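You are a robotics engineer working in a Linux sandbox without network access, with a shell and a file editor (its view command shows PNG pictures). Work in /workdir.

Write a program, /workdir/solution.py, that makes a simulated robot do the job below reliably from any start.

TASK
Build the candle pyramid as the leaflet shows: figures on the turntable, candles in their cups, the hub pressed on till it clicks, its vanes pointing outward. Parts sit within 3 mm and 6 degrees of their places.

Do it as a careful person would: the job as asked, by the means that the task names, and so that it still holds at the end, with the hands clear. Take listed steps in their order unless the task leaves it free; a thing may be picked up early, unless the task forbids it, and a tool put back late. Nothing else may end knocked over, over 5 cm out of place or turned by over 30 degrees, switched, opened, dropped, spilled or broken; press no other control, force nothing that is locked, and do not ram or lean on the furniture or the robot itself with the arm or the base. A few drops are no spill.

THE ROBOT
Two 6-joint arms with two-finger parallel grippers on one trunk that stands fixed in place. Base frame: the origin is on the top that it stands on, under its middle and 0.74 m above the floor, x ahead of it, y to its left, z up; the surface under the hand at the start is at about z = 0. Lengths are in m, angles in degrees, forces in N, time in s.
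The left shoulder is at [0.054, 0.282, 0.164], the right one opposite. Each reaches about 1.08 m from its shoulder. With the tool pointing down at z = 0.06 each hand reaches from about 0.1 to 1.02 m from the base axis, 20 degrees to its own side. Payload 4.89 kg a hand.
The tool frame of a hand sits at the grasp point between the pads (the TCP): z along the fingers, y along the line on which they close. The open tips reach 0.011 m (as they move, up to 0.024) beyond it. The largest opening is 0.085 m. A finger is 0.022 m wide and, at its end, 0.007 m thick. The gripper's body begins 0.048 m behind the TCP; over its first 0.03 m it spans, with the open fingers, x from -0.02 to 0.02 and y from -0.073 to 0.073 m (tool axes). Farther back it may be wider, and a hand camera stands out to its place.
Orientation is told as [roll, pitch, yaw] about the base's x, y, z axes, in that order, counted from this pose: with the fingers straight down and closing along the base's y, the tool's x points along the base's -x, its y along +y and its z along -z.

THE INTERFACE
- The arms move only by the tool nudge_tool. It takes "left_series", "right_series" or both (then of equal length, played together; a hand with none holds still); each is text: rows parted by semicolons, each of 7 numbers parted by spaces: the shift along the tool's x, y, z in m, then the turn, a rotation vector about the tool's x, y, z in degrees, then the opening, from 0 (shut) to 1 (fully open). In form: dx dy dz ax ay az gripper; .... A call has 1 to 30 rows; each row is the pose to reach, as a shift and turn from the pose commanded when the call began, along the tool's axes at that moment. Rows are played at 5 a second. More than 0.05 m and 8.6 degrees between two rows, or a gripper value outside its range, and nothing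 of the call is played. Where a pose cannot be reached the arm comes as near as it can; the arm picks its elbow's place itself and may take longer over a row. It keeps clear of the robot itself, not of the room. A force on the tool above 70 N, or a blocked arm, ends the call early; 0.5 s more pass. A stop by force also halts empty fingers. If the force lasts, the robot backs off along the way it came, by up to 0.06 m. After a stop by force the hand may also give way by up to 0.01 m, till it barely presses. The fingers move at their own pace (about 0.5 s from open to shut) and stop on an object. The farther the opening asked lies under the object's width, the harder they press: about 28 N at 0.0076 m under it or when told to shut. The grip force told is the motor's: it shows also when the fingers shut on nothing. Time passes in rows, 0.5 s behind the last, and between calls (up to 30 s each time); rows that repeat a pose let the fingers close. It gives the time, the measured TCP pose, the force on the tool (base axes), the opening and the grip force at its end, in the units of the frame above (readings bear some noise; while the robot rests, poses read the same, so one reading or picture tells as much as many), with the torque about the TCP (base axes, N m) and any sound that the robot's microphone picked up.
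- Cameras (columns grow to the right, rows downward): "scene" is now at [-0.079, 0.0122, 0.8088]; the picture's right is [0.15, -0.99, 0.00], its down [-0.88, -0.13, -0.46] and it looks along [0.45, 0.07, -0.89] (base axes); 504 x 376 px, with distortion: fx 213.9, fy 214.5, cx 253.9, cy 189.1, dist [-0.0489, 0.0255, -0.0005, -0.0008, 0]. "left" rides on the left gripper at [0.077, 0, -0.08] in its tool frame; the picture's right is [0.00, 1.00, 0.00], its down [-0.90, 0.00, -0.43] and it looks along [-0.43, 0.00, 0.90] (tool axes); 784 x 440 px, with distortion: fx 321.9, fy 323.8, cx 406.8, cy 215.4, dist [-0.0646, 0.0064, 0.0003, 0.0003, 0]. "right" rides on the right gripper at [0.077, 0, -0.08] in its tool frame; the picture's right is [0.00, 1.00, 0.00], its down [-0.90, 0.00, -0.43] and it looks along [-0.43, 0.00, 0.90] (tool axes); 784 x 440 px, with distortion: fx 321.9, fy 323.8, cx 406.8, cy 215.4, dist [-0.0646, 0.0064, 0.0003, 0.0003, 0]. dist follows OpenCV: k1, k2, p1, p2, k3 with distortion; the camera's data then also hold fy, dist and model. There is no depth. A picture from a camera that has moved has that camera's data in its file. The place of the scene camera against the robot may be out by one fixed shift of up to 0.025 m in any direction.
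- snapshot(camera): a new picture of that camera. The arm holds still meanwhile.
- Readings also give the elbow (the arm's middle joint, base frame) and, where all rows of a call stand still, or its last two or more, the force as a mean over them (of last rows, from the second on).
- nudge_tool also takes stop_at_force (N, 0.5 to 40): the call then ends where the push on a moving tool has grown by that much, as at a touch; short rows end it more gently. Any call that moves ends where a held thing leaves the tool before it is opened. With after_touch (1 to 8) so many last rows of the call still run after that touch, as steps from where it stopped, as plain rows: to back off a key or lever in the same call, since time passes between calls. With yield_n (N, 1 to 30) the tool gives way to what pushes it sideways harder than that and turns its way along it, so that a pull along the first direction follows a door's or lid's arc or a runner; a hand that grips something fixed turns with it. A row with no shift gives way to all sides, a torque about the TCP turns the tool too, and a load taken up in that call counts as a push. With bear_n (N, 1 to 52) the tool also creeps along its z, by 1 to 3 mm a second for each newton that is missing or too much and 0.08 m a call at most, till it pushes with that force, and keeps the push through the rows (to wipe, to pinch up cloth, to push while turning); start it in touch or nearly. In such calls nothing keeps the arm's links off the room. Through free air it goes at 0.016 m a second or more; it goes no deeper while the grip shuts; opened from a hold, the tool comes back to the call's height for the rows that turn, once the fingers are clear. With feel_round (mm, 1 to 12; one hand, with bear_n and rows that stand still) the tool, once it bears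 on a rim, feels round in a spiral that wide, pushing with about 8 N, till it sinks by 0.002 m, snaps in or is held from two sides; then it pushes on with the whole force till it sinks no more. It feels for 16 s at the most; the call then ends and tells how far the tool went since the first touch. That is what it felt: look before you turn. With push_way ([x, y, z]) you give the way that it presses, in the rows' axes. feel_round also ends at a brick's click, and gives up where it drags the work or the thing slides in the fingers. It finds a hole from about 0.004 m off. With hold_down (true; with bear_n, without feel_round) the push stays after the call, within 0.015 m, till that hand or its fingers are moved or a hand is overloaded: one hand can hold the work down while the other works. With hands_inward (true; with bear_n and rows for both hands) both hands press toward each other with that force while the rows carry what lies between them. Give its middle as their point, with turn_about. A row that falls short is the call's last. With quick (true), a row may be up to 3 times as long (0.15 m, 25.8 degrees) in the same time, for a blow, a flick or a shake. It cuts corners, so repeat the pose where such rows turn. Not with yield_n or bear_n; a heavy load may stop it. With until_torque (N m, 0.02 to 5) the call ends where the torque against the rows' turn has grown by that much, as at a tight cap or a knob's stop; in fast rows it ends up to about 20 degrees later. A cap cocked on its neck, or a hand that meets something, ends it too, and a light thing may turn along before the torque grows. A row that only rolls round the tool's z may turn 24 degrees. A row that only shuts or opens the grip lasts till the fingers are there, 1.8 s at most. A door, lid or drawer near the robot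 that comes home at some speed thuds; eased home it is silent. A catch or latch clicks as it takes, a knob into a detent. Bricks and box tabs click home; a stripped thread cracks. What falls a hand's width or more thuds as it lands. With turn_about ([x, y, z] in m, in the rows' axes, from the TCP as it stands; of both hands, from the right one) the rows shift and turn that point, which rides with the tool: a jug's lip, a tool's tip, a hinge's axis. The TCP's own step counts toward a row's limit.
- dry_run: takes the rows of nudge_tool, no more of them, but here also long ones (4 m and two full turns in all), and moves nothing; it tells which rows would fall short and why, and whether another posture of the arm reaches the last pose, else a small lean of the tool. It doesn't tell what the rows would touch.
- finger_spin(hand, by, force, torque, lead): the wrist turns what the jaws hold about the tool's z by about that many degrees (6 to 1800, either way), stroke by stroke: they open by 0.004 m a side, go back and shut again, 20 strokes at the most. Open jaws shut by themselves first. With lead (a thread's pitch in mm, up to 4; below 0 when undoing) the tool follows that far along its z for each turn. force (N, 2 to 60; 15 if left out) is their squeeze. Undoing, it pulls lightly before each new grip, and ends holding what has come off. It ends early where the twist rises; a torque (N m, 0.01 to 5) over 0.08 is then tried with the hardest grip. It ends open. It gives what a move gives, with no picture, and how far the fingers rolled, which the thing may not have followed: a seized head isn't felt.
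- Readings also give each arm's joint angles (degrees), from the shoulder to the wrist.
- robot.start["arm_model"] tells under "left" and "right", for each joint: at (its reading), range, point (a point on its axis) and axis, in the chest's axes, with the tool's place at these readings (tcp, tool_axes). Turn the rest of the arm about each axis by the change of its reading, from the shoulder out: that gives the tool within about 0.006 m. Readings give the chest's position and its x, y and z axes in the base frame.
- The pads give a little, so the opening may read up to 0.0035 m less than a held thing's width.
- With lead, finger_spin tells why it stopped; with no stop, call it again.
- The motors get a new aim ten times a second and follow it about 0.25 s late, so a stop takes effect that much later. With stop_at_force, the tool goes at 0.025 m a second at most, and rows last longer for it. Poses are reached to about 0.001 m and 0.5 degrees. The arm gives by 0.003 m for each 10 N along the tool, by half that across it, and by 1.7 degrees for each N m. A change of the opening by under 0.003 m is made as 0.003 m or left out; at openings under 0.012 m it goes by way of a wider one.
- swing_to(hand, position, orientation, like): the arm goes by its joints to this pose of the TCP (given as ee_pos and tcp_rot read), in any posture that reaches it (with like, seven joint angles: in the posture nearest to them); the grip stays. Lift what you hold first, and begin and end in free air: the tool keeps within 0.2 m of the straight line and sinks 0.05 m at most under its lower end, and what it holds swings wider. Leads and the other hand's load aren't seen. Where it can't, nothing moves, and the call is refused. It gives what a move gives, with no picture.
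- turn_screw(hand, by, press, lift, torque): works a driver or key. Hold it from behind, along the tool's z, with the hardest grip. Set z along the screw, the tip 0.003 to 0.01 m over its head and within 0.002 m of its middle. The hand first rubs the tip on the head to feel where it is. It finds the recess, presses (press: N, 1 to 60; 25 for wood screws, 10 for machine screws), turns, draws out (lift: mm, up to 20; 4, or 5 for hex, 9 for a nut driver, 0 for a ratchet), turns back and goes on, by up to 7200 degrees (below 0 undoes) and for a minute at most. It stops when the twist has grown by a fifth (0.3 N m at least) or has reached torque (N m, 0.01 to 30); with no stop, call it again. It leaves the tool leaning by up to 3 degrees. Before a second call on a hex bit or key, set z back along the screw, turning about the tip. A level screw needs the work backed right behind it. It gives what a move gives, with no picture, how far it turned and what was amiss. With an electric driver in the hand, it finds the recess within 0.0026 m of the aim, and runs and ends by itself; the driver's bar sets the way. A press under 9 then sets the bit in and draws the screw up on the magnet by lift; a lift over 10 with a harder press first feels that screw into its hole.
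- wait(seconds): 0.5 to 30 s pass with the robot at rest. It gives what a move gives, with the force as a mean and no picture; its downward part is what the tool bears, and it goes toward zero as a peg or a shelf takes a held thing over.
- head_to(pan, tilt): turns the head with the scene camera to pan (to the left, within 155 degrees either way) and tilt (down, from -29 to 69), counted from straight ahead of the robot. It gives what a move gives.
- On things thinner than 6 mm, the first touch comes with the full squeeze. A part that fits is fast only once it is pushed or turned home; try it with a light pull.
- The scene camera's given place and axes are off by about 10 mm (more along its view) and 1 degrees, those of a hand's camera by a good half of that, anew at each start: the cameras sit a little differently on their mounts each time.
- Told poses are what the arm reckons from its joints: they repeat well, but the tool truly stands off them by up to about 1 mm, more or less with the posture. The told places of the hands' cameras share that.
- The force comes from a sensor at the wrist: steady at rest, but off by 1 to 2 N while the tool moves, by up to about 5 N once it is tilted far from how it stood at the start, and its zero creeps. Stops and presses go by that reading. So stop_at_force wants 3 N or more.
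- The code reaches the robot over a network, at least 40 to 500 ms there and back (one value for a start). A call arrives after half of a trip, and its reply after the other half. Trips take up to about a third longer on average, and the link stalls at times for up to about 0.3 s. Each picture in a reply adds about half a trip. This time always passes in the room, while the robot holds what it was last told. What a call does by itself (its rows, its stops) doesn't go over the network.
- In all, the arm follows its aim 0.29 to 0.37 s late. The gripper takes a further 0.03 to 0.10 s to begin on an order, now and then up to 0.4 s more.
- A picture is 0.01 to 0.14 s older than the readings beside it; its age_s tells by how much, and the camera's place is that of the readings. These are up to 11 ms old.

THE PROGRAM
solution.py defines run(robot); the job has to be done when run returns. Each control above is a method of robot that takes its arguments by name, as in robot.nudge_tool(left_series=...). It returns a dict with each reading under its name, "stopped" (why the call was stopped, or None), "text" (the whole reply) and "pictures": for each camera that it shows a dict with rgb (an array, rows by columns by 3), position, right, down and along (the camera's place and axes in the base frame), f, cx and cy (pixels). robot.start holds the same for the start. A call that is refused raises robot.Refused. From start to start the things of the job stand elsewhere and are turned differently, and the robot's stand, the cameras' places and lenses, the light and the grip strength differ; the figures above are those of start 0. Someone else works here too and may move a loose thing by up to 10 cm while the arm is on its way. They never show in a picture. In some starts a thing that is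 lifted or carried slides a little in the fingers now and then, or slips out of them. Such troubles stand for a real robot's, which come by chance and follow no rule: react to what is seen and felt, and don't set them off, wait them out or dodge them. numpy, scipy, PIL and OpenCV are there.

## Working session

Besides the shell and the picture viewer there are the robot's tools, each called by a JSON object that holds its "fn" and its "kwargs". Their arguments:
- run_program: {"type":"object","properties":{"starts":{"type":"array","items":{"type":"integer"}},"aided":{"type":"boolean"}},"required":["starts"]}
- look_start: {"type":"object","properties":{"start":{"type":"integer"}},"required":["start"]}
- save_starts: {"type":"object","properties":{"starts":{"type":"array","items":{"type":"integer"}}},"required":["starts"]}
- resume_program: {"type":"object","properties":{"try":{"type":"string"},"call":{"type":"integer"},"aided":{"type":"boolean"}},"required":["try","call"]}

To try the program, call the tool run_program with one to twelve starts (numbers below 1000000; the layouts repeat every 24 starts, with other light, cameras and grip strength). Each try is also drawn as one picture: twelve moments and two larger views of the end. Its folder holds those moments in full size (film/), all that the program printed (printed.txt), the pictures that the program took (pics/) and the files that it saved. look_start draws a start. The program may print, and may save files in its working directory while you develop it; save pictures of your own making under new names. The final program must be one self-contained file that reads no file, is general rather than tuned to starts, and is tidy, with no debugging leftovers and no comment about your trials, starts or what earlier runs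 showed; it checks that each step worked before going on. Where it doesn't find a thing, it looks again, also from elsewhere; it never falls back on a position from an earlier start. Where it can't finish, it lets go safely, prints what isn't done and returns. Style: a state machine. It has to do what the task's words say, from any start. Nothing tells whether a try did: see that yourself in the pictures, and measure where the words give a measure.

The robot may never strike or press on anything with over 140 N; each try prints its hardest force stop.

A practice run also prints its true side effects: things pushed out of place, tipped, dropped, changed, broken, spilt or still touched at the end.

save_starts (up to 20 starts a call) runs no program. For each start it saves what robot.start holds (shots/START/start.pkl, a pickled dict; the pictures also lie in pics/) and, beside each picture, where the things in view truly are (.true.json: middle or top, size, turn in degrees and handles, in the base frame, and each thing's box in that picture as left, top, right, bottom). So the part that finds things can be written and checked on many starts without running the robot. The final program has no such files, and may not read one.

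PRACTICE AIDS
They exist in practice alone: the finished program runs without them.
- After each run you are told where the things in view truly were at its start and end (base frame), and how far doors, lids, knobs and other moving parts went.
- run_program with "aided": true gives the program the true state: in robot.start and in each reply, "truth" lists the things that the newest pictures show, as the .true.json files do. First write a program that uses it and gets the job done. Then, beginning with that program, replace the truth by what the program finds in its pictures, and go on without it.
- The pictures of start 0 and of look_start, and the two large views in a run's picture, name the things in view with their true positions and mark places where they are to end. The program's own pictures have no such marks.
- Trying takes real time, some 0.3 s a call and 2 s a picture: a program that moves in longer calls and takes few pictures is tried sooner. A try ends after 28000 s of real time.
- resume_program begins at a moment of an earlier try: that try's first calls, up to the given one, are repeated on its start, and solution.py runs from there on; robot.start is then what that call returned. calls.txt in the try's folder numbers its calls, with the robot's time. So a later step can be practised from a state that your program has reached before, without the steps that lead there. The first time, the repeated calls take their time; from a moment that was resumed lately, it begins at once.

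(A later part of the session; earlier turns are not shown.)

```bash
cd /workdir && ls && wc -l src/* && cat src/a_geometry.py src/b_shapes.py
```

```text
__pycache__
build.sh
cal0.npy
cal0.py
dev.sh
devlib.py
dv.py
harness.py
inv.py
kin.py
lg.sh
lib.py
mont.py
pics
plan_test.py
pm.py
runs
shapefit.py
shots
solution.py
src
start0
sub.py
t.py
t2.py
t3.py
t4.py
t5.py
t6.py
t7.py
v
vis0.py
  128 src/a_geometry.py
  202 src/b_shapes.py
  416 src/c_vision.py
   89 src/d_kinematics.py
   93 src/e_arm.py
  115 src/f_room.py
  219 src/g_cell.py
   88 src/h_steps.py
  276 src/j_job.py
 1626 total
"""Builds the candle pyramid in the order of its leaflet.

The hand cameras are calibrated on the base's sockets. Parts are found by fitting
their outlines to the pictures. One hand carries a part while the other watches it
from the side; the part is lined up in both views, lowered by touch and checked.
Lengths are in metres unless a table says millimetres; poses are 4 x 4 matrices.
"""
import collections
import copy
import enum
import functools
import itertools

import cv2
import numpy as np
from scipy.spatial import ConvexHull
from scipy.spatial.transform import Rotation

MM = 0.001
UP = np.array([0.0, 0.0, 1.0])


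# ---------------------------------------------------------------- poses

def shift(x=0.0, y=0.0, z=0.0):
    pose = np.eye(4)
    pose[:3, 3] = x, y, z
    return pose


def turn(axis, degrees):
    pose = np.eye(4)
    i, j = {"x": (1, 2), "y": (2, 0), "z": (0, 1)}[axis]
    c, s = np.cos(np.radians(degrees)), np.sin(np.radians(degrees))
    pose[i, i], pose[i, j], pose[j, i], pose[j, j] = c, -s, s, c
    return pose


def inverse(pose):
    return np.linalg.inv(pose)


def apply(pose, points):
    """Points (n, 3) carried by one pose or by a stack of poses."""
    return points @ np.swapaxes(pose[..., :3, :3], -1, -2) + pose[..., None, :3, 3]


def point(pose, local):
    return pose[:3, :3] @ local + pose[:3, 3]


def length(vectors):
    return np.sqrt(np.einsum("...i,...i", vectors, vectors))


def unit(vectors):
    return vectors / (length(vectors)[..., None] + 1e-12)


def motion(step, pivot):
    """The motion(s) that turn about a pivot by step[3:] (radians) and shift by step[:3]."""
    step = np.asarray(step, float)
    rotation = Rotation.from_rotvec(step[..., 3:]).as_matrix()
    result = np.zeros(step.shape[:-1] + (4, 4))
    result[..., :3, :3] = rotation
    result[..., :3, 3] = step[..., :3] + pivot - rotation @ pivot
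    result[..., 3, 3] = 1.0
    return result


def difference(start, end, local=np.zeros(3)):
    """The step that takes a point of one pose, and its axes, to the other pose."""
    rotation = Rotation.from_matrix(end[:3, :3] @ start[:3, :3].T).as_rotvec()
    return np.r_[point(end, local) - point(start, local), rotation]


def line(start, end, shares):
    """Poses at these shares of the straight way between two poses."""
    return motion(np.outer(shares, difference(start, end)), start[:3, 3]) @ start


def angle_between(a, b):
    return np.degrees(np.arccos(np.clip(np.sum(unit(a) * unit(b), -1), -1.0, 1.0)))


def heading(pose):
    return np.degrees(np.arctan2(pose[1, 0], pose[0, 0]))


def aligned(pose, goal):
    """The goal's place and z axis, reached from a pose by the least turn."""
    axis = unit(np.cross(pose[:3, 2], goal[:3, 2]))
    swing = axis * np.radians(angle_between(pose[:3, 2], goal[:3, 2]))
    return motion(np.r_[goal[:3, 3] - pose[:3, 3], swing], pose[:3, 3]) @ pose


def spread(reach, step):
    count = int(round(reach / step))
    return np.arange(-count, count + 1) * step


TOOL_DOWN = np.diag([-1.0, 1.0, -1.0, 1.0])
CAMERA_IN_TOOL = shift(0.077, 0.0, -0.08) @ turn("y", -25.5) @ turn("z", 90)


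def tool_pose(place, yaw=0.0, pitch=0.0):
    return shift(*place) @ turn("z", yaw) @ turn("y", pitch) @ TOOL_DOWN


def viewing_pose(target, distance, yaw, pitch):
    """The tool pose whose camera has the target in its middle."""
    pose = tool_pose(target, yaw, pitch)
    pose[:3, 3] -= pose[:3, :3] @ point(CAMERA_IN_TOOL, UP * distance)
    return pose


def backed_off(pose, *distances):
    return [pose @ shift(z=-distance) for distance in distances]


def raised(pose, *heights):
    return [shift(z=height) @ pose for height in heights]


def spins(count):
    return [turn("z", 360 * k / count) for k in range(count)]



# ---------------------------------------------------------------- shapes of the parts

def thinned(points, spacing):
    """The first of the points in each cell of a grid."""
    cells = np.floor(points[:, :3] / spacing) @ [1.0, 1e4, 1e8]
    return points[np.unique(cells, return_index=True)[1]]


class Solid:
    """A convex piece of one colour, given by its corners in millimetres."""

    def __init__(self, colour, corners):
        hull = ConvexHull(np.array(corners, float) * MM)
        self.colour = colour
        self.corners = hull.points[hull.vertices]
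        self.planes = np.unique(hull.equations.round(6), axis=0)
        self.low, self.high = self.corners.min(0), self.corners.max(0)
        self.middle = (self.low + self.high) / 2
        self.area, self.faces = hull.area, hull.points[hull.simplices]

    def skin(self):
        """Points all over the surface."""
        spacing = np.clip(np.sqrt(self.area) / 14, 0.005, 0.018)
        count = int(length(self.high - self.low) / spacing) + 2
        shares = np.array([(i, j, count - i - j) for i in range(count + 1) for j in range(count + 1 - i)]) / count
        return thinned(np.r_[self.corners, (shares @ self.faces).reshape(-1, 3)], spacing)

    def distance(self, points):
        result = length(np.maximum(np.abs(points - self.middle) - (self.high - self.low) / 2, 0.0))
        if len(self.planes) > 6:
            near = result < 0.03
            result[near] = np.maximum(result[near], (points[near] @ self.planes[:, :3].T + self.planes[:, 3]).max(1))
        return result

    def crossing(self, origins, rays):
        """How far along each ray it enters the solid; infinite where it misses."""
        depth = origins @ self.planes[:, :3].T + self.planes[:, 3] + 0.15 * MM
        rate = rays @ self.planes[:, :3].T + 1e-12
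        enter = np.where(rate < 0, -depth / rate, 0.0).max(1)
        leave = np.where(rate > 0, -depth / rate, np.inf).min(1)
        return np.where((0 < enter) & (enter < leave), enter, np.inf)


def circle(radius, z, x=0.0, y=0.0):
    count = int(np.clip(2 * radius, 16, 64))
    angles = np.arange(count) * 2 * np.pi / count
    radius *= 1 + (np.pi / count) ** 2 / 4
    return np.c_[x + radius * np.cos(angles), y + radius * np.sin(angles), np.full(count, z)]


def lathe(colour, profile, x=0.0, y=0.0):
    """A turned solid from (height, radius) pairs."""
    return Solid(colour, np.concatenate([circle(radius, z, x, y) for z, radius in profile]))


def drum(colour, radius, low, high, x=0.0, y=0.0):
    return lathe(colour, [(low, radius), (high, radius)], x, y)


def ball(colour, radius, centre, low, high):
    angles = np.linspace(*np.arcsin((np.array([low, high]) - centre) / radius), 8)
    return lathe(colour, zip(centre + radius * np.sin(angles), radius * np.cos(angles)))


def brick(colour, *ranges):
    return Solid(colour, list(itertools.product(*ranges)))


class Kind:
    """What a thing looks like. Its first solid is the one that is looked for first.

    rims are edges on its flat faces, anticlockwise as seen from outside. turns tells in how many
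    ways it looks the same about its z axis (0: round). stands are the ways in which it is laid
    out and lies those in which it may come to rest after a fall: (roll, pitch, millimetres up).
    """

    def __init__(self, name, count, solids, rims=(), turns=0, stands=((0, 0, 0),), lies=(), convincing=0.58):
        self.name, self.count, self.solids, self.turns, self.convincing = name, count, solids, turns, convincing
        self.rims = [np.array(rim) * MM for rim in rims]
        self.corners = np.concatenate([solid.corners for solid in solids])
        self.middle = (self.corners.min(0) + self.corners.max(0)) / 2
        self.radius = length(self.corners - self.middle).max()
        self.stands, self.lies = ([self._resting(*way) for way in ways] for ways in (stands, lies))

    def skin(self):
        return np.concatenate([solid.skin() for solid in self.solids])

    def _resting(self, roll, pitch, height):
        pose = turn("y", pitch) @ turn("x", roll)
        return shift(z=height * MM - apply(pose, self.corners)[:, 2].min()) @ pose


CUPS = [(x, y) for x in (55.15, -55.15) for y in (55.15, -55.15)]
SOCKETS = [(72.0, 0.0), (-72.0, 0.0)]
PEGS = [(0.0, -33.0), (0.0, 33.0)]
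VANE_HOLE = np.array([[3.6, 3.6, 0], [-3.6, 3.6, 0], [-3.6, -3.6, 0], [3.6, -3.6, 0]]) + [17.5, 0, 24]
BLADE = np.array([[x, side * y, z] for x, y in ((32, 7.6), (91, 19.3), (98, 16.1), (101.7, 9.9))
                  for side in (-1, 1) for z in (-1, 1)])

BASE = Kind("base", 1,
            [lathe("walnut", [(0, 96), (12, 96), (16, 92)]), drum("brass", 10.1, 16, 34)]
            + [drum("brass", 10.6, 16, 29, *at) for at in CUPS]
            + [drum("wood", 11.1, 16, 32, *at) for at in SOCKETS],
            [circle(radius, 34) for radius in (10.1, 2.8)]
            + [circle(radius, 29, *at) for at in CUPS for radius in (10.6, 6.9)]
            + [circle(radius, 32, *at) for at in SOCKETS for radius in (11.1, 4.8)], turns=2)
TURNTABLE = Kind("turntable", 1,
                 [drum("white", 51.7, 21.5, 27.5), lathe("wood", [(27.5, 6.9), (111, 6.9), (117, 3)]),
                  lathe("steel", [(0, 2), (2, 3), (21.5, 3)]), lathe("steel", [(117, 3), (195, 3), (200, 1.2)])]
                 + [lathe("wood", [(27.5, 2.4), (36.5, 2.4), (38, 1.4)], *at) for at in PEGS],
                 turns=2, stands=[(0, 0, 8), (0, 0, 0), (0, 23.4, 0)], lies=[(0, 106.5, 0)])
SNOWMAN = Kind("snowman", 1,
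               [lathe("black", [(35.5, 5.9), (45, 6.45)]), drum("black", 9.4, 34, 35.5), drum("red", 8.75, 18.6, 22),
                ball("snow", 12.5, 9.1, 0, 21), ball("snow", 9.05, 27, 22, 34.5)], lies=[(0, 98, 0)], convincing=0.5)
FIR = Kind("fir", 1,
           [lathe("green", [(13, 14.3), (15.1, 14.3), (27, 6.7)]), lathe("green", [(27, 11.4), (29, 11.4), (40, 4.9)]),
            lathe("green", [(40, 8.4), (42, 8.4), (56, 0.8)]), drum("wood", 8.9, 0, 13)],
           lies=[(0, 102, 0), (0, 70, 0)])
POST = Kind("post", 2,
            [lathe("wood", [(42, 7), (85, 8), (128, 7)]), drum("wood", 7.9, 16, 30), drum("wood", 7.9, 141, 158),
             lathe("wood", [(30, 7), (36, 8.1), (42, 7)]), lathe("wood", [(128, 7), (134.5, 8.1), (141, 7)]),
             lathe("wood", [(0.3, 4), (1.8, 4.8), (16, 4.8)]), lathe("wood", [(158, 5), (168.2, 5), (170.3, 3.7)])],
            stands=[(0, 0, 8)], lies=[(0, 90, 0)])
CROSSBAR = Kind("crossbar", 1,
                [brick("walnut", (-72, 72), (-9, 9), (0, 12))] + [drum("walnut", 12.7, 0, 12, x) for x in (-72, 0, 72)],
                [circle(radius, 12, x) for x, radius in ((-72, 5.1), (0, 3.3), (72, 5.1))],
                turns=2, lies=[(90, 0, 0)])
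CANDLE = Kind("candle", 4, [lathe("red", [(0, 5.3), (2.5, 6.8), (66, 6.8), (72, 2)])],
              stands=[(0, 0, 8)], lies=[(0, 90, 0)])
HUB = Kind("hub", 1, [drum("red", 25.5, 8, 24), drum("red", 8, 0, 8)],
           [apply(turn("z", 60 * k), VANE_HOLE) for k in range(6)], turns=6, lies=[(0, 90, 0), (0, 180, 0)])
VANE = Kind("vane", 6,
            [Solid("wood", apply(turn("x", 31.4), BLADE) + [0, 0, 18]), brick("wood", (-4, 42), (-4, 4), (12, 24)),
             brick("wood", (-3.3, 3.3), (-3.3, 3.3), (0, 12))],
            turns=1, stands=[(-3.5, 16, 0)])
BLOCK = Kind("block", 1, [brick("wood", (-40, 40), (-40, 40), (0, 26))], turns=4, convincing=0.5)
LONG_RACK = Kind("long rack", 1, [brick("wood", (-135, 135), (-28, 28), (0, 24))], turns=2, convincing=0.45)
VANE_RACK = Kind("vane rack", 2, [brick("wood", (-83, 83), (-30, 30), (0, 20))], turns=2, convincing=0.5)
LEAFLET = Kind("leaflet", 1, [Solid("white", [(x, y, z) for x, z in ((0, 0), (4, 0), (150, 262), (147, 264))
                                              for y in (-211, 211)])], turns=1, convincing=0.3)
PROP = Kind("leaflet's prop", 1, [Solid("white", [(x, y, z) for x, z in ((0, 0), (195, 0), (115, 200))
                                                  for y in (-211, 211)])])
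PALM = Kind("palm", 2, [brick("black", (back, front), (-y, y), (low, high)) for back, front, y, low, high in (
    (-20, 20, 70, -80, -48), (-34, 34, 44, -100, -78), (-55, -30, 18, -125, -82),
    (62, 102, 20, -120, -78), (30, 80, 20, -130, -96))] + [drum("black", 41, -260, -100)])


def finger_tip(width):
    """How far the finger tips stand beyond the grasp point at an opening, both in millimetres."""
    return np.sqrt(57.15 ** 2 - (width / 2 - 5) ** 2) - 33


@functools.lru_cache(None)
def hand_kinds(width):
    """The pads, the finger links and the palm in the tool frame, opened by whole millimetres."""
    half, tip = width / 2, finger_tip(width)
    pads = [(11, half, half + 7.5, tip - 5, tip), (11, half, half + 14, tip - 37, tip - 5)]
    links = [(17, half + 1, half + 32, tip - 54, tip - 37), (19.5, min(half + 3, 12), min(half + 52, 73), -80, tip - 54)]
    return [Kind("fingers", 2, [brick("black", (-x, x), (side * near, side * far), (low, high))
                                for x, near, far, low, high in bricks for side in (-1, 1)])
            for bricks in (pads, links)] + [PALM]


def nearest_alike(kind, pose, near):
    """Of the poses in which a thing looks as it does at one, the nearest to another."""
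    if not kind.turns:
        return aligned(near, pose)
    return max((pose @ spin for spin in spins(kind.turns)), key=lambda each: each[:3, 0] @ near[:3, 0])


class Thing:
    """Something of a known kind at a pose. It moves with its host: the part or the arm that carries it."""

    def __init__(self, kind, pose):
        self.kind, self.local, self.host = kind, pose, None

    @property
    def pose(self):
        return self.host.pose @ self.local if self.host else self.local

    @pose.setter
    def pose(self, pose):
        self.local = inverse(self.host.pose) @ pose if self.host else pose

    def attach(self, host):
        self.host, self.pose = host, self.pose

    def rides_on(self, other):
        return self is other or isinstance(self.host, Thing) and self.host.rides_on(other)

    @property
    def middle(self):
        return point(self.pose, self.kind.middle)

    @property
    def frame(self):
        """The axes in which its doubt is told."""
        return shift(*self.pose[:3, 3])
```

```bash
cd /workdir && cat src/c_vision.py
```

```text
# ---------------------------------------------------------------- vision

# Log red/green, log blue/green and log brightness against the table's: middles and spreads.
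COLOURS = {
    "table": ((0.0, 0.0, -0.2), (0.05, 0.06, 0.9)),
    "white": ((0.09, 0.08, 0.0), (0.07, 0.08, 0.9)),
    "snow": ((0.08, 0.07, -0.5), (0.08, 0.09, 1.4)),
    "steel": ((0.07, 0.05, -0.3), (0.1, 0.12, 1.2)),
    "black": ((0.07, 0.1, -1.6), (0.12, 0.12, 0.9)),
    "wood": ((0.3, -0.22, -0.35), (0.14, 0.16, 1.0)),
    "walnut": ((0.31, -0.11, -1.0), (0.14, 0.13, 0.8)),
    "brass": ((0.35, -0.8, -0.4), (0.3, 0.45, 1.5)),
    "red": ((1.0, 0.05, -1.2), (0.62, 0.25, 1.3)),
    "green": ((-0.31, -0.17, -1.0), (0.2, 0.17, 0.9)),
}


def tints(rgb):
    logs = np.log(rgb + 6.0)
    return np.stack([logs[..., 0] - logs[..., 1], logs[..., 2] - logs[..., 1], logs[..., 1]], -1)


def table_tint(rgb):
    """The colour of the table, which fills the greenest part of a picture from above."""
    pixels = tints(rgb[rgb[..., 1] > 60].astype(np.float32))
    greenness = pixels[:, 0] + pixels[:, 1]
    return np.median(pixels[greenness < np.percentile(greenness, 40)], 0)


def camera_pose(picture):
    pose = shift(*picture["position"])
    left, _, right = np.linalg.svd(np.array([picture["right"], picture["down"], picture["along"]]).T)
    pose[:3, :3] = left @ right
    return pose


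def sample(image, pixels):
    return cv2.remap(image, pixels.astype(np.float32), None, cv2.INTER_CUBIC, borderMode=cv2.BORDER_REPLICATE)


def convex_loop(flat):
    return cv2.convexHull(np.ascontiguousarray(flat, np.float32), clockwise=True, returnPoints=False).ravel()


def trace(loop, flat, spacing, most):
    """Points of a closed loop, evenly spaced in its flat picture, each with a second point just ahead."""
    ends = np.r_[0.0, np.cumsum(length(np.roll(flat, -1, 0) - flat))]
    count = int(np.clip(ends[-1] / spacing, 6, most))
    places = np.interp((np.arange(count) + 0.5) / count * ends[-1], ends, np.arange(len(ends)))
    index = np.minimum(places.astype(int), len(loop) - 1)
    sides = (np.roll(loop, -1, 0) - loop)[index]
    points = loop[index] + (places - index)[:, None] * sides
    return np.stack([points, points + 1e-4 * unit(sides)], 1)


class Shot:
    """One picture of a hand camera, and the hands as they stood when it was taken."""

    def __init__(self, picture, mount, table, hands):
        self.told = camera_pose(picture)
        self.pose = self.told @ mount
        self.hands = hands
        self.lens = [float(value) for value in (*map(picture.get, ("f", "fy", "cx", "cy")), *picture["dist"])]
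        smooth = cv2.GaussianBlur(picture["rgb"].astype(np.float32), (0, 0), 0.7)
        self.image = (16 * (2.0 * smooth - smooth.mean(2, keepdims=True))).astype(np.int16)
        self.size = np.array(smooth.shape[1::-1])
        colours = tints(smooth) - table
        self.likeness = {name: np.uint8(255 / (1 + length((colours - np.float32(middle)) / np.float32(width)) ** 4))
                         for name, (middle, width) in COLOURS.items()}
        dark = (self.likeness["black"] > 100).astype(np.uint8)
        self.open_view = np.pad(1 - cv2.dilate(cv2.erode(dark, np.ones((23, 23))), np.ones((31, 31)))[1:-1, 1:-1], 1)

    @property
    def frame(self):
        return self.pose

    def local(self, points):
        return (points - self.pose[:3, 3]) @ self.pose[:3, :3]

    def columns_and_rows(self, points):
        view = inverse(self.pose).astype(points.dtype)
        x, y, z = (view[:3, :3] @ points.reshape(-1, 3).T + view[:3, 3:]).reshape((3,) + points.shape[:-1])
        z = np.maximum(z, 0.002)
        x, y = x / z, y / z
        fx, fy, cx, cy, k1, k2, p1, p2, k3 = self.lens
        r = x * x + y * y
        gain = 1 + r * (k1 + r * (k2 + r * k3)) + 2 * (p1 * y + p2 * x)
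        return (x * gain + p2 * r) * fx + cx, (y * gain + p1 * r) * fy + cy

    def project(self, points):
        return np.stack(self.columns_and_rows(points), -1)

    def shows(self, pixels):
        return ((pixels > 3) & (pixels < self.size - 4)).all(-1)

    def glance(self, colour, points):
        """How like a colour the picture is at these points, and whether it shows them."""
        column, row = (np.int32(at.clip(0, size - 1) + 0.5)
                       for at, size in zip(self.columns_and_rows(points), self.size.tolist()))
        index = row * self.size[0] + column
        return self.likeness[colour].take(index) / np.float32(255), self.open_view.take(index)

    def without(self, things, kind):
        """The same picture with the colours of a kind toned down where known things show them."""
        result = copy.copy(self)
        result.likeness = {solid.colour: self.likeness[solid.colour].copy() for solid in kind.solids}
        for thing in things:
            for loop, colour in self.loops(thing):
                if colour in result.likeness:
                    corners = np.rint(self.project(apply(thing.pose, loop)).clip(-5000, 5000)).astype(np.int32)
                    cv2.fillPoly(result.likeness[colour], [corners], 90)
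        return result

    def loops(self, thing, rims=()):
        """The outlines of a thing's solids and the rims that face the camera, with their colours."""
        eye = point(inverse(thing.pose), self.pose[:3, 3])
        for solid in thing.kind.solids:
            local = self.local(apply(thing.pose, solid.corners))
            if local[:, 2].min() > 0.02:
                yield solid.corners[convex_loop(local[:, :2] / local[:, 2:])], solid.colour
        for rim in rims:
            if unit(np.cross(rim[1] - rim[0], rim[2] - rim[1])) @ unit(eye - rim[0]) > 0.2:
                yield rim, ""


def hidden(eyes, points, things):
    """Which points cannot be seen from an eye because of these things."""
    result = np.zeros(len(points), bool)
    rays = points - eyes
    for thing in things:
        share = np.clip(np.sum((thing.middle - eyes) * rays, -1) / np.sum(rays * rays, -1), 0.0, 1.0)
        near = ~result & (length(eyes + share[:, None] * rays - thing.middle) < thing.kind.radius)
        if near.any():
            origins, local = apply(inverse(thing.pose), (points - rays)[near]), rays[near] @ thing.pose[:3, :3]
            result[near] = np.min([solid.crossing(origins, local) for solid in thing.kind.solids], 0) < 1
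    return result


class Edges:
    """The edges that one picture shows along the outline of a thing."""

    def __init__(self, shot, thing, others, reach):
        self.shot, self.thing = shot, thing
        self.points, self.normals, colours = self._outline(others, thing.kind.rims if reach < 3 else ())
        self.found, self.weights, self.agreement = np.zeros((0, 2)), np.zeros(0), np.zeros(0)
        if len(self.points):
            self._search(colours, reach)

    def _outline(self, others, rims):
        shot, pose = self.shot, self.thing.pose
        traces = [(trace(loop, shot.project(apply(pose, loop)).clip(-500, 1300), 2.5, 160), colour)
                  for loop, colour in shot.loops(self.thing, rims)]
        pairs = np.concatenate([pairs for pairs, _ in traces] + [np.zeros((0, 2, 3))])
        colours = np.array([colour for pairs, colour in traces for _ in pairs], str)
        points, pixels = pairs[:, 0], shot.project(apply(pose, pairs))
        eye = point(inverse(pose), shot.pose[:3, 3])
        keep = shot.shows(pixels[:, 0])
        for solid in self.thing.kind.solids:
            keep &= solid.crossing(eye, points - eye) > np.where(colours == solid.colour, 9.0, 1.0)
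        blockers = [other for other in list(others) + shot.hands if other is not self.thing]
        keep[keep] = ~hidden(shot.pose[:3, 3], apply(pose, points[keep]), blockers)
        normals = unit(pixels[:, 1] - pixels[:, 0]) @ np.array([[0.0, 1.0], [-1.0, 0.0]])
        return points[keep], normals[keep], colours[keep]

    def _search(self, colours, reach):
        pixels = self.shot.project(apply(self.thing.pose, self.points))
        steps = spread(reach + 2, 0.5)
        lines = pixels[:, None] + steps[:, None] * self.normals[:, None]
        slope = length(np.gradient(sample(self.shot.image, lines) / 16, 0.5, axis=1))
        like = np.ones(slope.shape)
        for colour in set(colours) - {""}:
            like[colours == colour] = sample(self.shot.likeness[colour], lines[colours == colour]) / 255
        before, peak, after, inner, outer = slope[:, 3:-5], slope[:, 4:-4], slope[:, 5:-3], like[:, :-8], like[:, 8:]
        steps = steps[4:-4]
        strength = np.clip((peak - 3) / 12, 0, 1) * (peak >= before) * (peak >= after)
        merit = strength * np.sqrt(peak) * (0.3 + inner) * (1.6 - outer) / (1 + (steps / reach) ** 2)
        best = np.arange(len(pixels)), merit.argmax(1)
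        bend = np.minimum(before[best] - 2 * peak[best] + after[best], -1e-6)
        offsets = steps[best[1]] + np.clip(0.25 * (before[best] - after[best]) / bend, -0.5, 0.5)
        self.found = pixels + offsets[:, None] * self.normals
        self.weights = strength[best] * (0.3 + 0.7 * inner[best])
        self.agreement = np.minimum(2 * strength[best], 1) * np.minimum(2 * inner[best], 1) / (1 + (offsets / 1.2) ** 4)

    def equations(self, movers, tolerance):
        """Weighted rows and misses of the least-squares problem for small motions of the movers."""
        places = apply(self.thing.pose, self.points)
        pixels = self.shot.project(places + np.r_[np.zeros((1, 3)), 1e-5 * np.eye(3)][:, None])
        misses = np.sum((self.found - pixels[0]) * self.normals, 1)
        slopes = np.sum((pixels[1:] - pixels[0]) * self.normals, 2).T / 1e-5
        rows = np.zeros((len(places), len(movers), 6))
        for index, members in enumerate(movers):
            for member in members:
                sign = self.thing.rides_on(member) - (member is self.shot)
                if sign:
                    axes, pivot = member.frame[:3, :3], member.frame[:3, 3]
                    rows[:, index] = sign * np.c_[slopes @ axes, np.cross(places - pivot, slopes) @ axes]
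        weights = np.sqrt(np.abs(self.weights) / (1 + (misses / tolerance) ** 2))
        return rows.reshape(-1, 6 * len(movers)) * weights[:, None], misses * weights


def doubt(across, up, tilt, spin):
    """How far something may be from where it is believed to be: millimetres and degrees."""
    return np.r_[np.array([across, across, up]) * MM, np.radians([tilt, tilt, spin])]


RESTING = doubt(4, 0.2, 0.2, 5)
LEVEL = doubt(30, 0.05, 0.01, 10)
MOUNT_PLAY = doubt(10, 10, 1, 1)
LOOSE = doubt(3, 3, 3, 3)


class Fit:
    """Moves things and cameras until the outlines lie on the edges in the pictures.

    freedoms are pairs of a list of things or shots that move as one, and their doubt.
    """

    def __init__(self, freedoms):
        self.movers = [members for members, _ in freedoms]
        self.doubts = np.concatenate([doubts for _, doubts in freedoms])
        self.moved = np.zeros(len(self.doubts))

    def solve(self, edges, tolerance):
        for _ in range(3):
            rows, misses = map(np.concatenate, zip(*(each.equations(self.movers, tolerance) for each in edges)))
            rows *= self.doubts
            change = np.linalg.solve(rows.T @ rows + np.eye(len(self.doubts)), rows.T @ misses - self.moved)
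            self.moved += change
            for members, step in zip(self.movers, (change * self.doubts).reshape(-1, 6)):
                for member in members:
                    member.pose = member.frame @ motion(step, np.zeros(3)) @ inverse(member.frame) @ member.pose

    def run(self, things, shots, others, reaches=(5, 3, 1.5)):
        for reach in reaches:
            edges = [Edges(shot, thing, others, reach) for shot in shots for thing in things]
            self.solve(edges, reach / 3)
        return edges


def agreement(thing, shots, others, trust=0.0):
    """The share of a thing's visible outline that the pictures bear out; trust where they do not show it."""
    scores = [score for shot in shots for score in Edges(shot, thing, others, 2).agreement]
    return np.mean(scores + [trust] * 10)


def is_gone(thing, shots, others):
    return agreement(thing, shots, others, trust=1.5) < 0.65 * thing.kind.convincing


def probes(kind, pose):
    """For each colour, points of a thing that show it (weights over 0) and points beside them that do not."""
    dice, table = np.random.default_rng(0), {}
    up = pose[2, :3]
    for solid in kind.solids:
        count = int(np.clip(np.sqrt(solid.area) / 0.006, 4, 16))
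        first, second = dice.choice(solid.corners, (2, count))
        inside = 0.2 * solid.middle + 0.8 * (first + dice.random((count, 1)) * (second - first))
        loop = solid.corners[convex_loop(apply(pose, solid.corners)[:, :2])]
        pairs = trace(loop, apply(pose, loop)[:, :2], 0.015, 16)
        beside = pairs[:, 0] + (0.005 + 0.03 * np.sqrt(solid.area)) * unit(np.cross(up, pairs[:, 1] - pairs[:, 0]))
        for other in kind.solids:
            if other.colour == solid.colour:
                beside = beside[np.isinf(other.crossing(beside + up, -up[None]))]
        for points, sign in ((inside, 1.0), (beside, -0.7)):
            table.setdefault(solid.colour, []).extend(np.r_[at, sign * count / len(points)] for at in points)
    return {colour: np.array(rows) for colour, rows in table.items()}


def resemblance(kind, poses, shots):
    """How well the colours in the pictures go with a thing at each of these poses, from -1 to 1."""
    total, seen = np.zeros(len(poses)), np.zeros(len(poses))
    for colour, rows in probes(kind, poses[0]).items():
        weights = np.float32(rows[:, 3])
        seen += 0.5 * np.abs(weights).sum()
        for some in np.array_split(np.arange(len(poses)), len(poses) // 300 + 1):
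            points = np.float32(apply(poses[some], rows[:, :3]))
            for shot in shots:
                like, shown = shot.glance(colour, points)
                total[some] += ((2 * like - 1) * shown) @ weights
                seen[some] += shown @ np.abs(weights)
    return total / seen


def most_alike(thing, steps, pivot, shots, riders=()):
    """Moves a thing by that one of the steps which suits its colours, and those of its riders, best."""
    moves = motion(np.r_[np.zeros((1, 6)), steps], pivot)
    scores = sum(resemblance(each.kind, moves @ each.pose, shots) for each in (thing, *riders))
    thing.pose = moves[scores.argmax()] @ thing.pose


def level_steps(places, yaws):
    return np.array([[x, y, 0, 0, 0, np.radians(yaw)] for x, y in places for yaw in yaws]).reshape(-1, 6)


def guesses(kind, rest, shots, area, count):
    """The likeliest poses, by colour, of things that rest in this way within an area (low, high)."""
    key = kind.solids[0]
    middle = point(rest, key.middle)
    width = min(cv2.minAreaRect(apply(rest, key.corners)[:, :2].astype(np.float32))[1])
    step = np.clip(width / 5, 0.003, 0.012)
    grid = np.stack(np.meshgrid(*map(np.arange, *area, (step, step)), middle[2]), -1, dtype=np.float32)[:, :, 0]
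    like, shown = np.array([shot.glance(key.colour, grid) for shot in shots]).swapaxes(0, 1)
    evidence = cv2.blur((like * shown).sum(0) / (shown.sum(0) + 0.2), (int(0.5 * width / step) | 1,) * 2).ravel()
    upright = abs(rest[2, 2]) > 0.999
    period = 360 if not upright else 360 / kind.turns if kind.turns else 1
    swing = np.clip(np.degrees(1.5 * step / length((apply(rest, kind.corners) - middle)[:, :2]).max()), 6, 15)
    yaws = np.arange(0, period, swing)
    places = grid.reshape(-1, 3)[np.argsort(-evidence)[:min(60000 // len(yaws), np.sum(evidence > 0.35))]] - middle
    poses = np.tile(motion(level_steps([(0, 0)], yaws), middle) @ rest, (len(places), 1, 1))
    poses[:, :3, 3] += np.repeat(places, len(yaws), 0)
    scores = resemblance(kind, poses, shots) if len(poses) else np.zeros(1)
    for _ in range(count):
        if scores.max() < 0.1:
            return
        thing = Thing(kind, poses[scores.argmax()])
        scores[length(apply(poses, key.middle[None])[:, 0] - point(thing.pose, key.middle)) < max(width, 0.02)] = 0
        finer = level_steps(itertools.product(spread(step, step / 3), repeat=2), spread(swing, swing / 3))
        most_alike(thing, finer, point(thing.pose, key.middle), shots)
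        yield thing


def best_agreeing(thing, poses, shots, others):
    """Puts a thing at that one of the poses which suits the edges best."""
    rest = [other for other in others if other is not thing]
    thing.pose = max(poses, key=lambda pose: agreement(Thing(thing.kind, pose), shots, rest))


def find_spin(thing, shots, others):
    """Tells by the edges how a thing whose outline is round is turned about its own axis."""
    step = {BASE: 90, HUB: 6, TURNTABLE: 5}.get(thing.kind)
    if step:
        near = sorted((shot for shot in shots if shot.shows(shot.project(thing.middle))),
                      key=lambda shot: length(shot.local(thing.middle)))[:3]
        angles = sorted(spread(180 / thing.kind.turns, step)[1:], key=abs)
        best_agreeing(thing, [thing.pose @ turn("z", angle) for angle in angles], near, others)


def settle(thing, shots, others, doubts, reaches=(5, 3, 1.5)):
    """Fits one thing to the pictures, and tells how well it agrees with them."""
    Fit([([thing], doubts)]).run([thing], shots, others, reaches)
    return agreement(thing, shots, others)


def find_slid(thing, tool, shots, others):
    """Finds a thing again that has slid or swung between the pads of a tool."""
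    steps = np.array([np.r_[tool[:3, :3] @ [x, 0, z], tool[:3, 1] * np.radians(angle)] for x, z, angle
                      in itertools.product(spread(0.015, 0.0025), spread(0.02, 0.0025), spread(32, 2))])
    trials = [Thing(thing.kind, thing.pose) for _ in range(3)]
    for trial, some in zip(trials, (steps, steps[length(steps[:, 3:]) < np.radians(5)])):
        most_alike(trial, some, tool[:3, 3], shots)
        settle(trial, shots, [other for other in others if other is not thing], LOOSE, (6, 4, 2.5, 1.5))
    best_agreeing(thing, [trial.pose for trial in trials], shots, others)


def overlap(thing, other):
    middle = apply(inverse(other.pose) @ thing.pose, thing.kind.solids[0].middle[None])
    return other.kind.solids[0].distance(middle)[0] < 0.005


def search(kind, rests, shots, area, others, count):
    """Up to so many things of one kind that the pictures show in an area, besides the known ones."""
    found = []
    reaches = [reach for reach in (20, 12) if reach < 100 * kind.radius] + [6, 4, 3]
    for toned_down, spare in ((True, 2), (False, 2), (True, 8), (False, 16)):
        fresh = [shot.without(others + found, kind) for shot in shots] if toned_down else shots
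        things = [thing for rest in rests for thing in guesses(kind, rest, fresh, area, kind.count + spare)]
        scores = [settle(thing, shots, others + found, RESTING, reaches) for thing in things]
        for index in np.argsort(scores)[::-1]:
            thing = things[index]
            if scores[index] > 0.6 * kind.convincing and not any(overlap(thing, other) for other in others + found):
                find_spin(thing, shots, others)
                if settle(thing, shots, others + found, RESTING, (2, 1.5)) > kind.convincing:
                    found.append(thing)
                if len(found) == count:
                    return found
    return found


def calibrate(views, area):
    """The base, and how each camera truly sits, from pictures of the base: a list for each camera."""
    edges = []
    for shot in sum(views, []):
        for base in guesses(BASE, shift(), [shot], area, 1):
            settle(base, [shot], [], doubt(10, 15, 1.5, 10), (6, 4, 3))
            find_spin(base, [shot], [])
            if settle(base, [shot], [], doubt(10, 15, 1.5, 10)) > 0.65:
                edges.append(Edges(shot, base, [], 2))
    if any(sum(each.shot in shots for each in edges) < 3 for shots in views):
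        return None
    base = Thing(BASE, edges[0].thing.pose)
    base.pose = aligned(base.pose, shift(*base.pose[:2, 3]))
    for each in edges:
        if each.thing.pose[:, 0] @ base.pose[:, 0] < 0:
            each.points = apply(turn("z", 180), each.points)
        each.thing = base
    fit = Fit([([base], LEVEL)] + [(shots, MOUNT_PLAY) for shots in views])
    fit.solve(edges, 30)
    fit.run([base], [each.shot for each in edges], [], (3, 2, 1.5))
    return base


def refine_mounts(views, things):
    """Calibrates the cameras more finely, on all the things whose shapes are well known."""
    marks = [thing for thing in things if thing.kind is not LEAFLET]
    freedoms = [([thing], LEVEL if thing.kind is BASE else doubt(4, 0.3, 0.5, 5)) for thing in marks]
    Fit(freedoms + [(shots, MOUNT_PLAY) for shots in views]).run(marks, sum(views, []), things, (3, 2, 1.5))


def table_area(shots):
    """The nearest right and the farthest left corner of the table."""
    grid = np.stack(np.meshgrid(np.arange(-0.2, 1.1, 0.005), np.arange(-1.0, 1.0, 0.005), 0.0), -1)[:, :, 0]
    votes = sum(np.prod(shot.glance("table", grid), 0) > 0.5 for shot in shots)
    top = cv2.morphologyEx((votes > 0).astype(np.uint8), cv2.MORPH_OPEN, np.ones((7, 7)))
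    return np.percentile(grid[top > 0, :2], (0.5, 99.5), axis=0)
```

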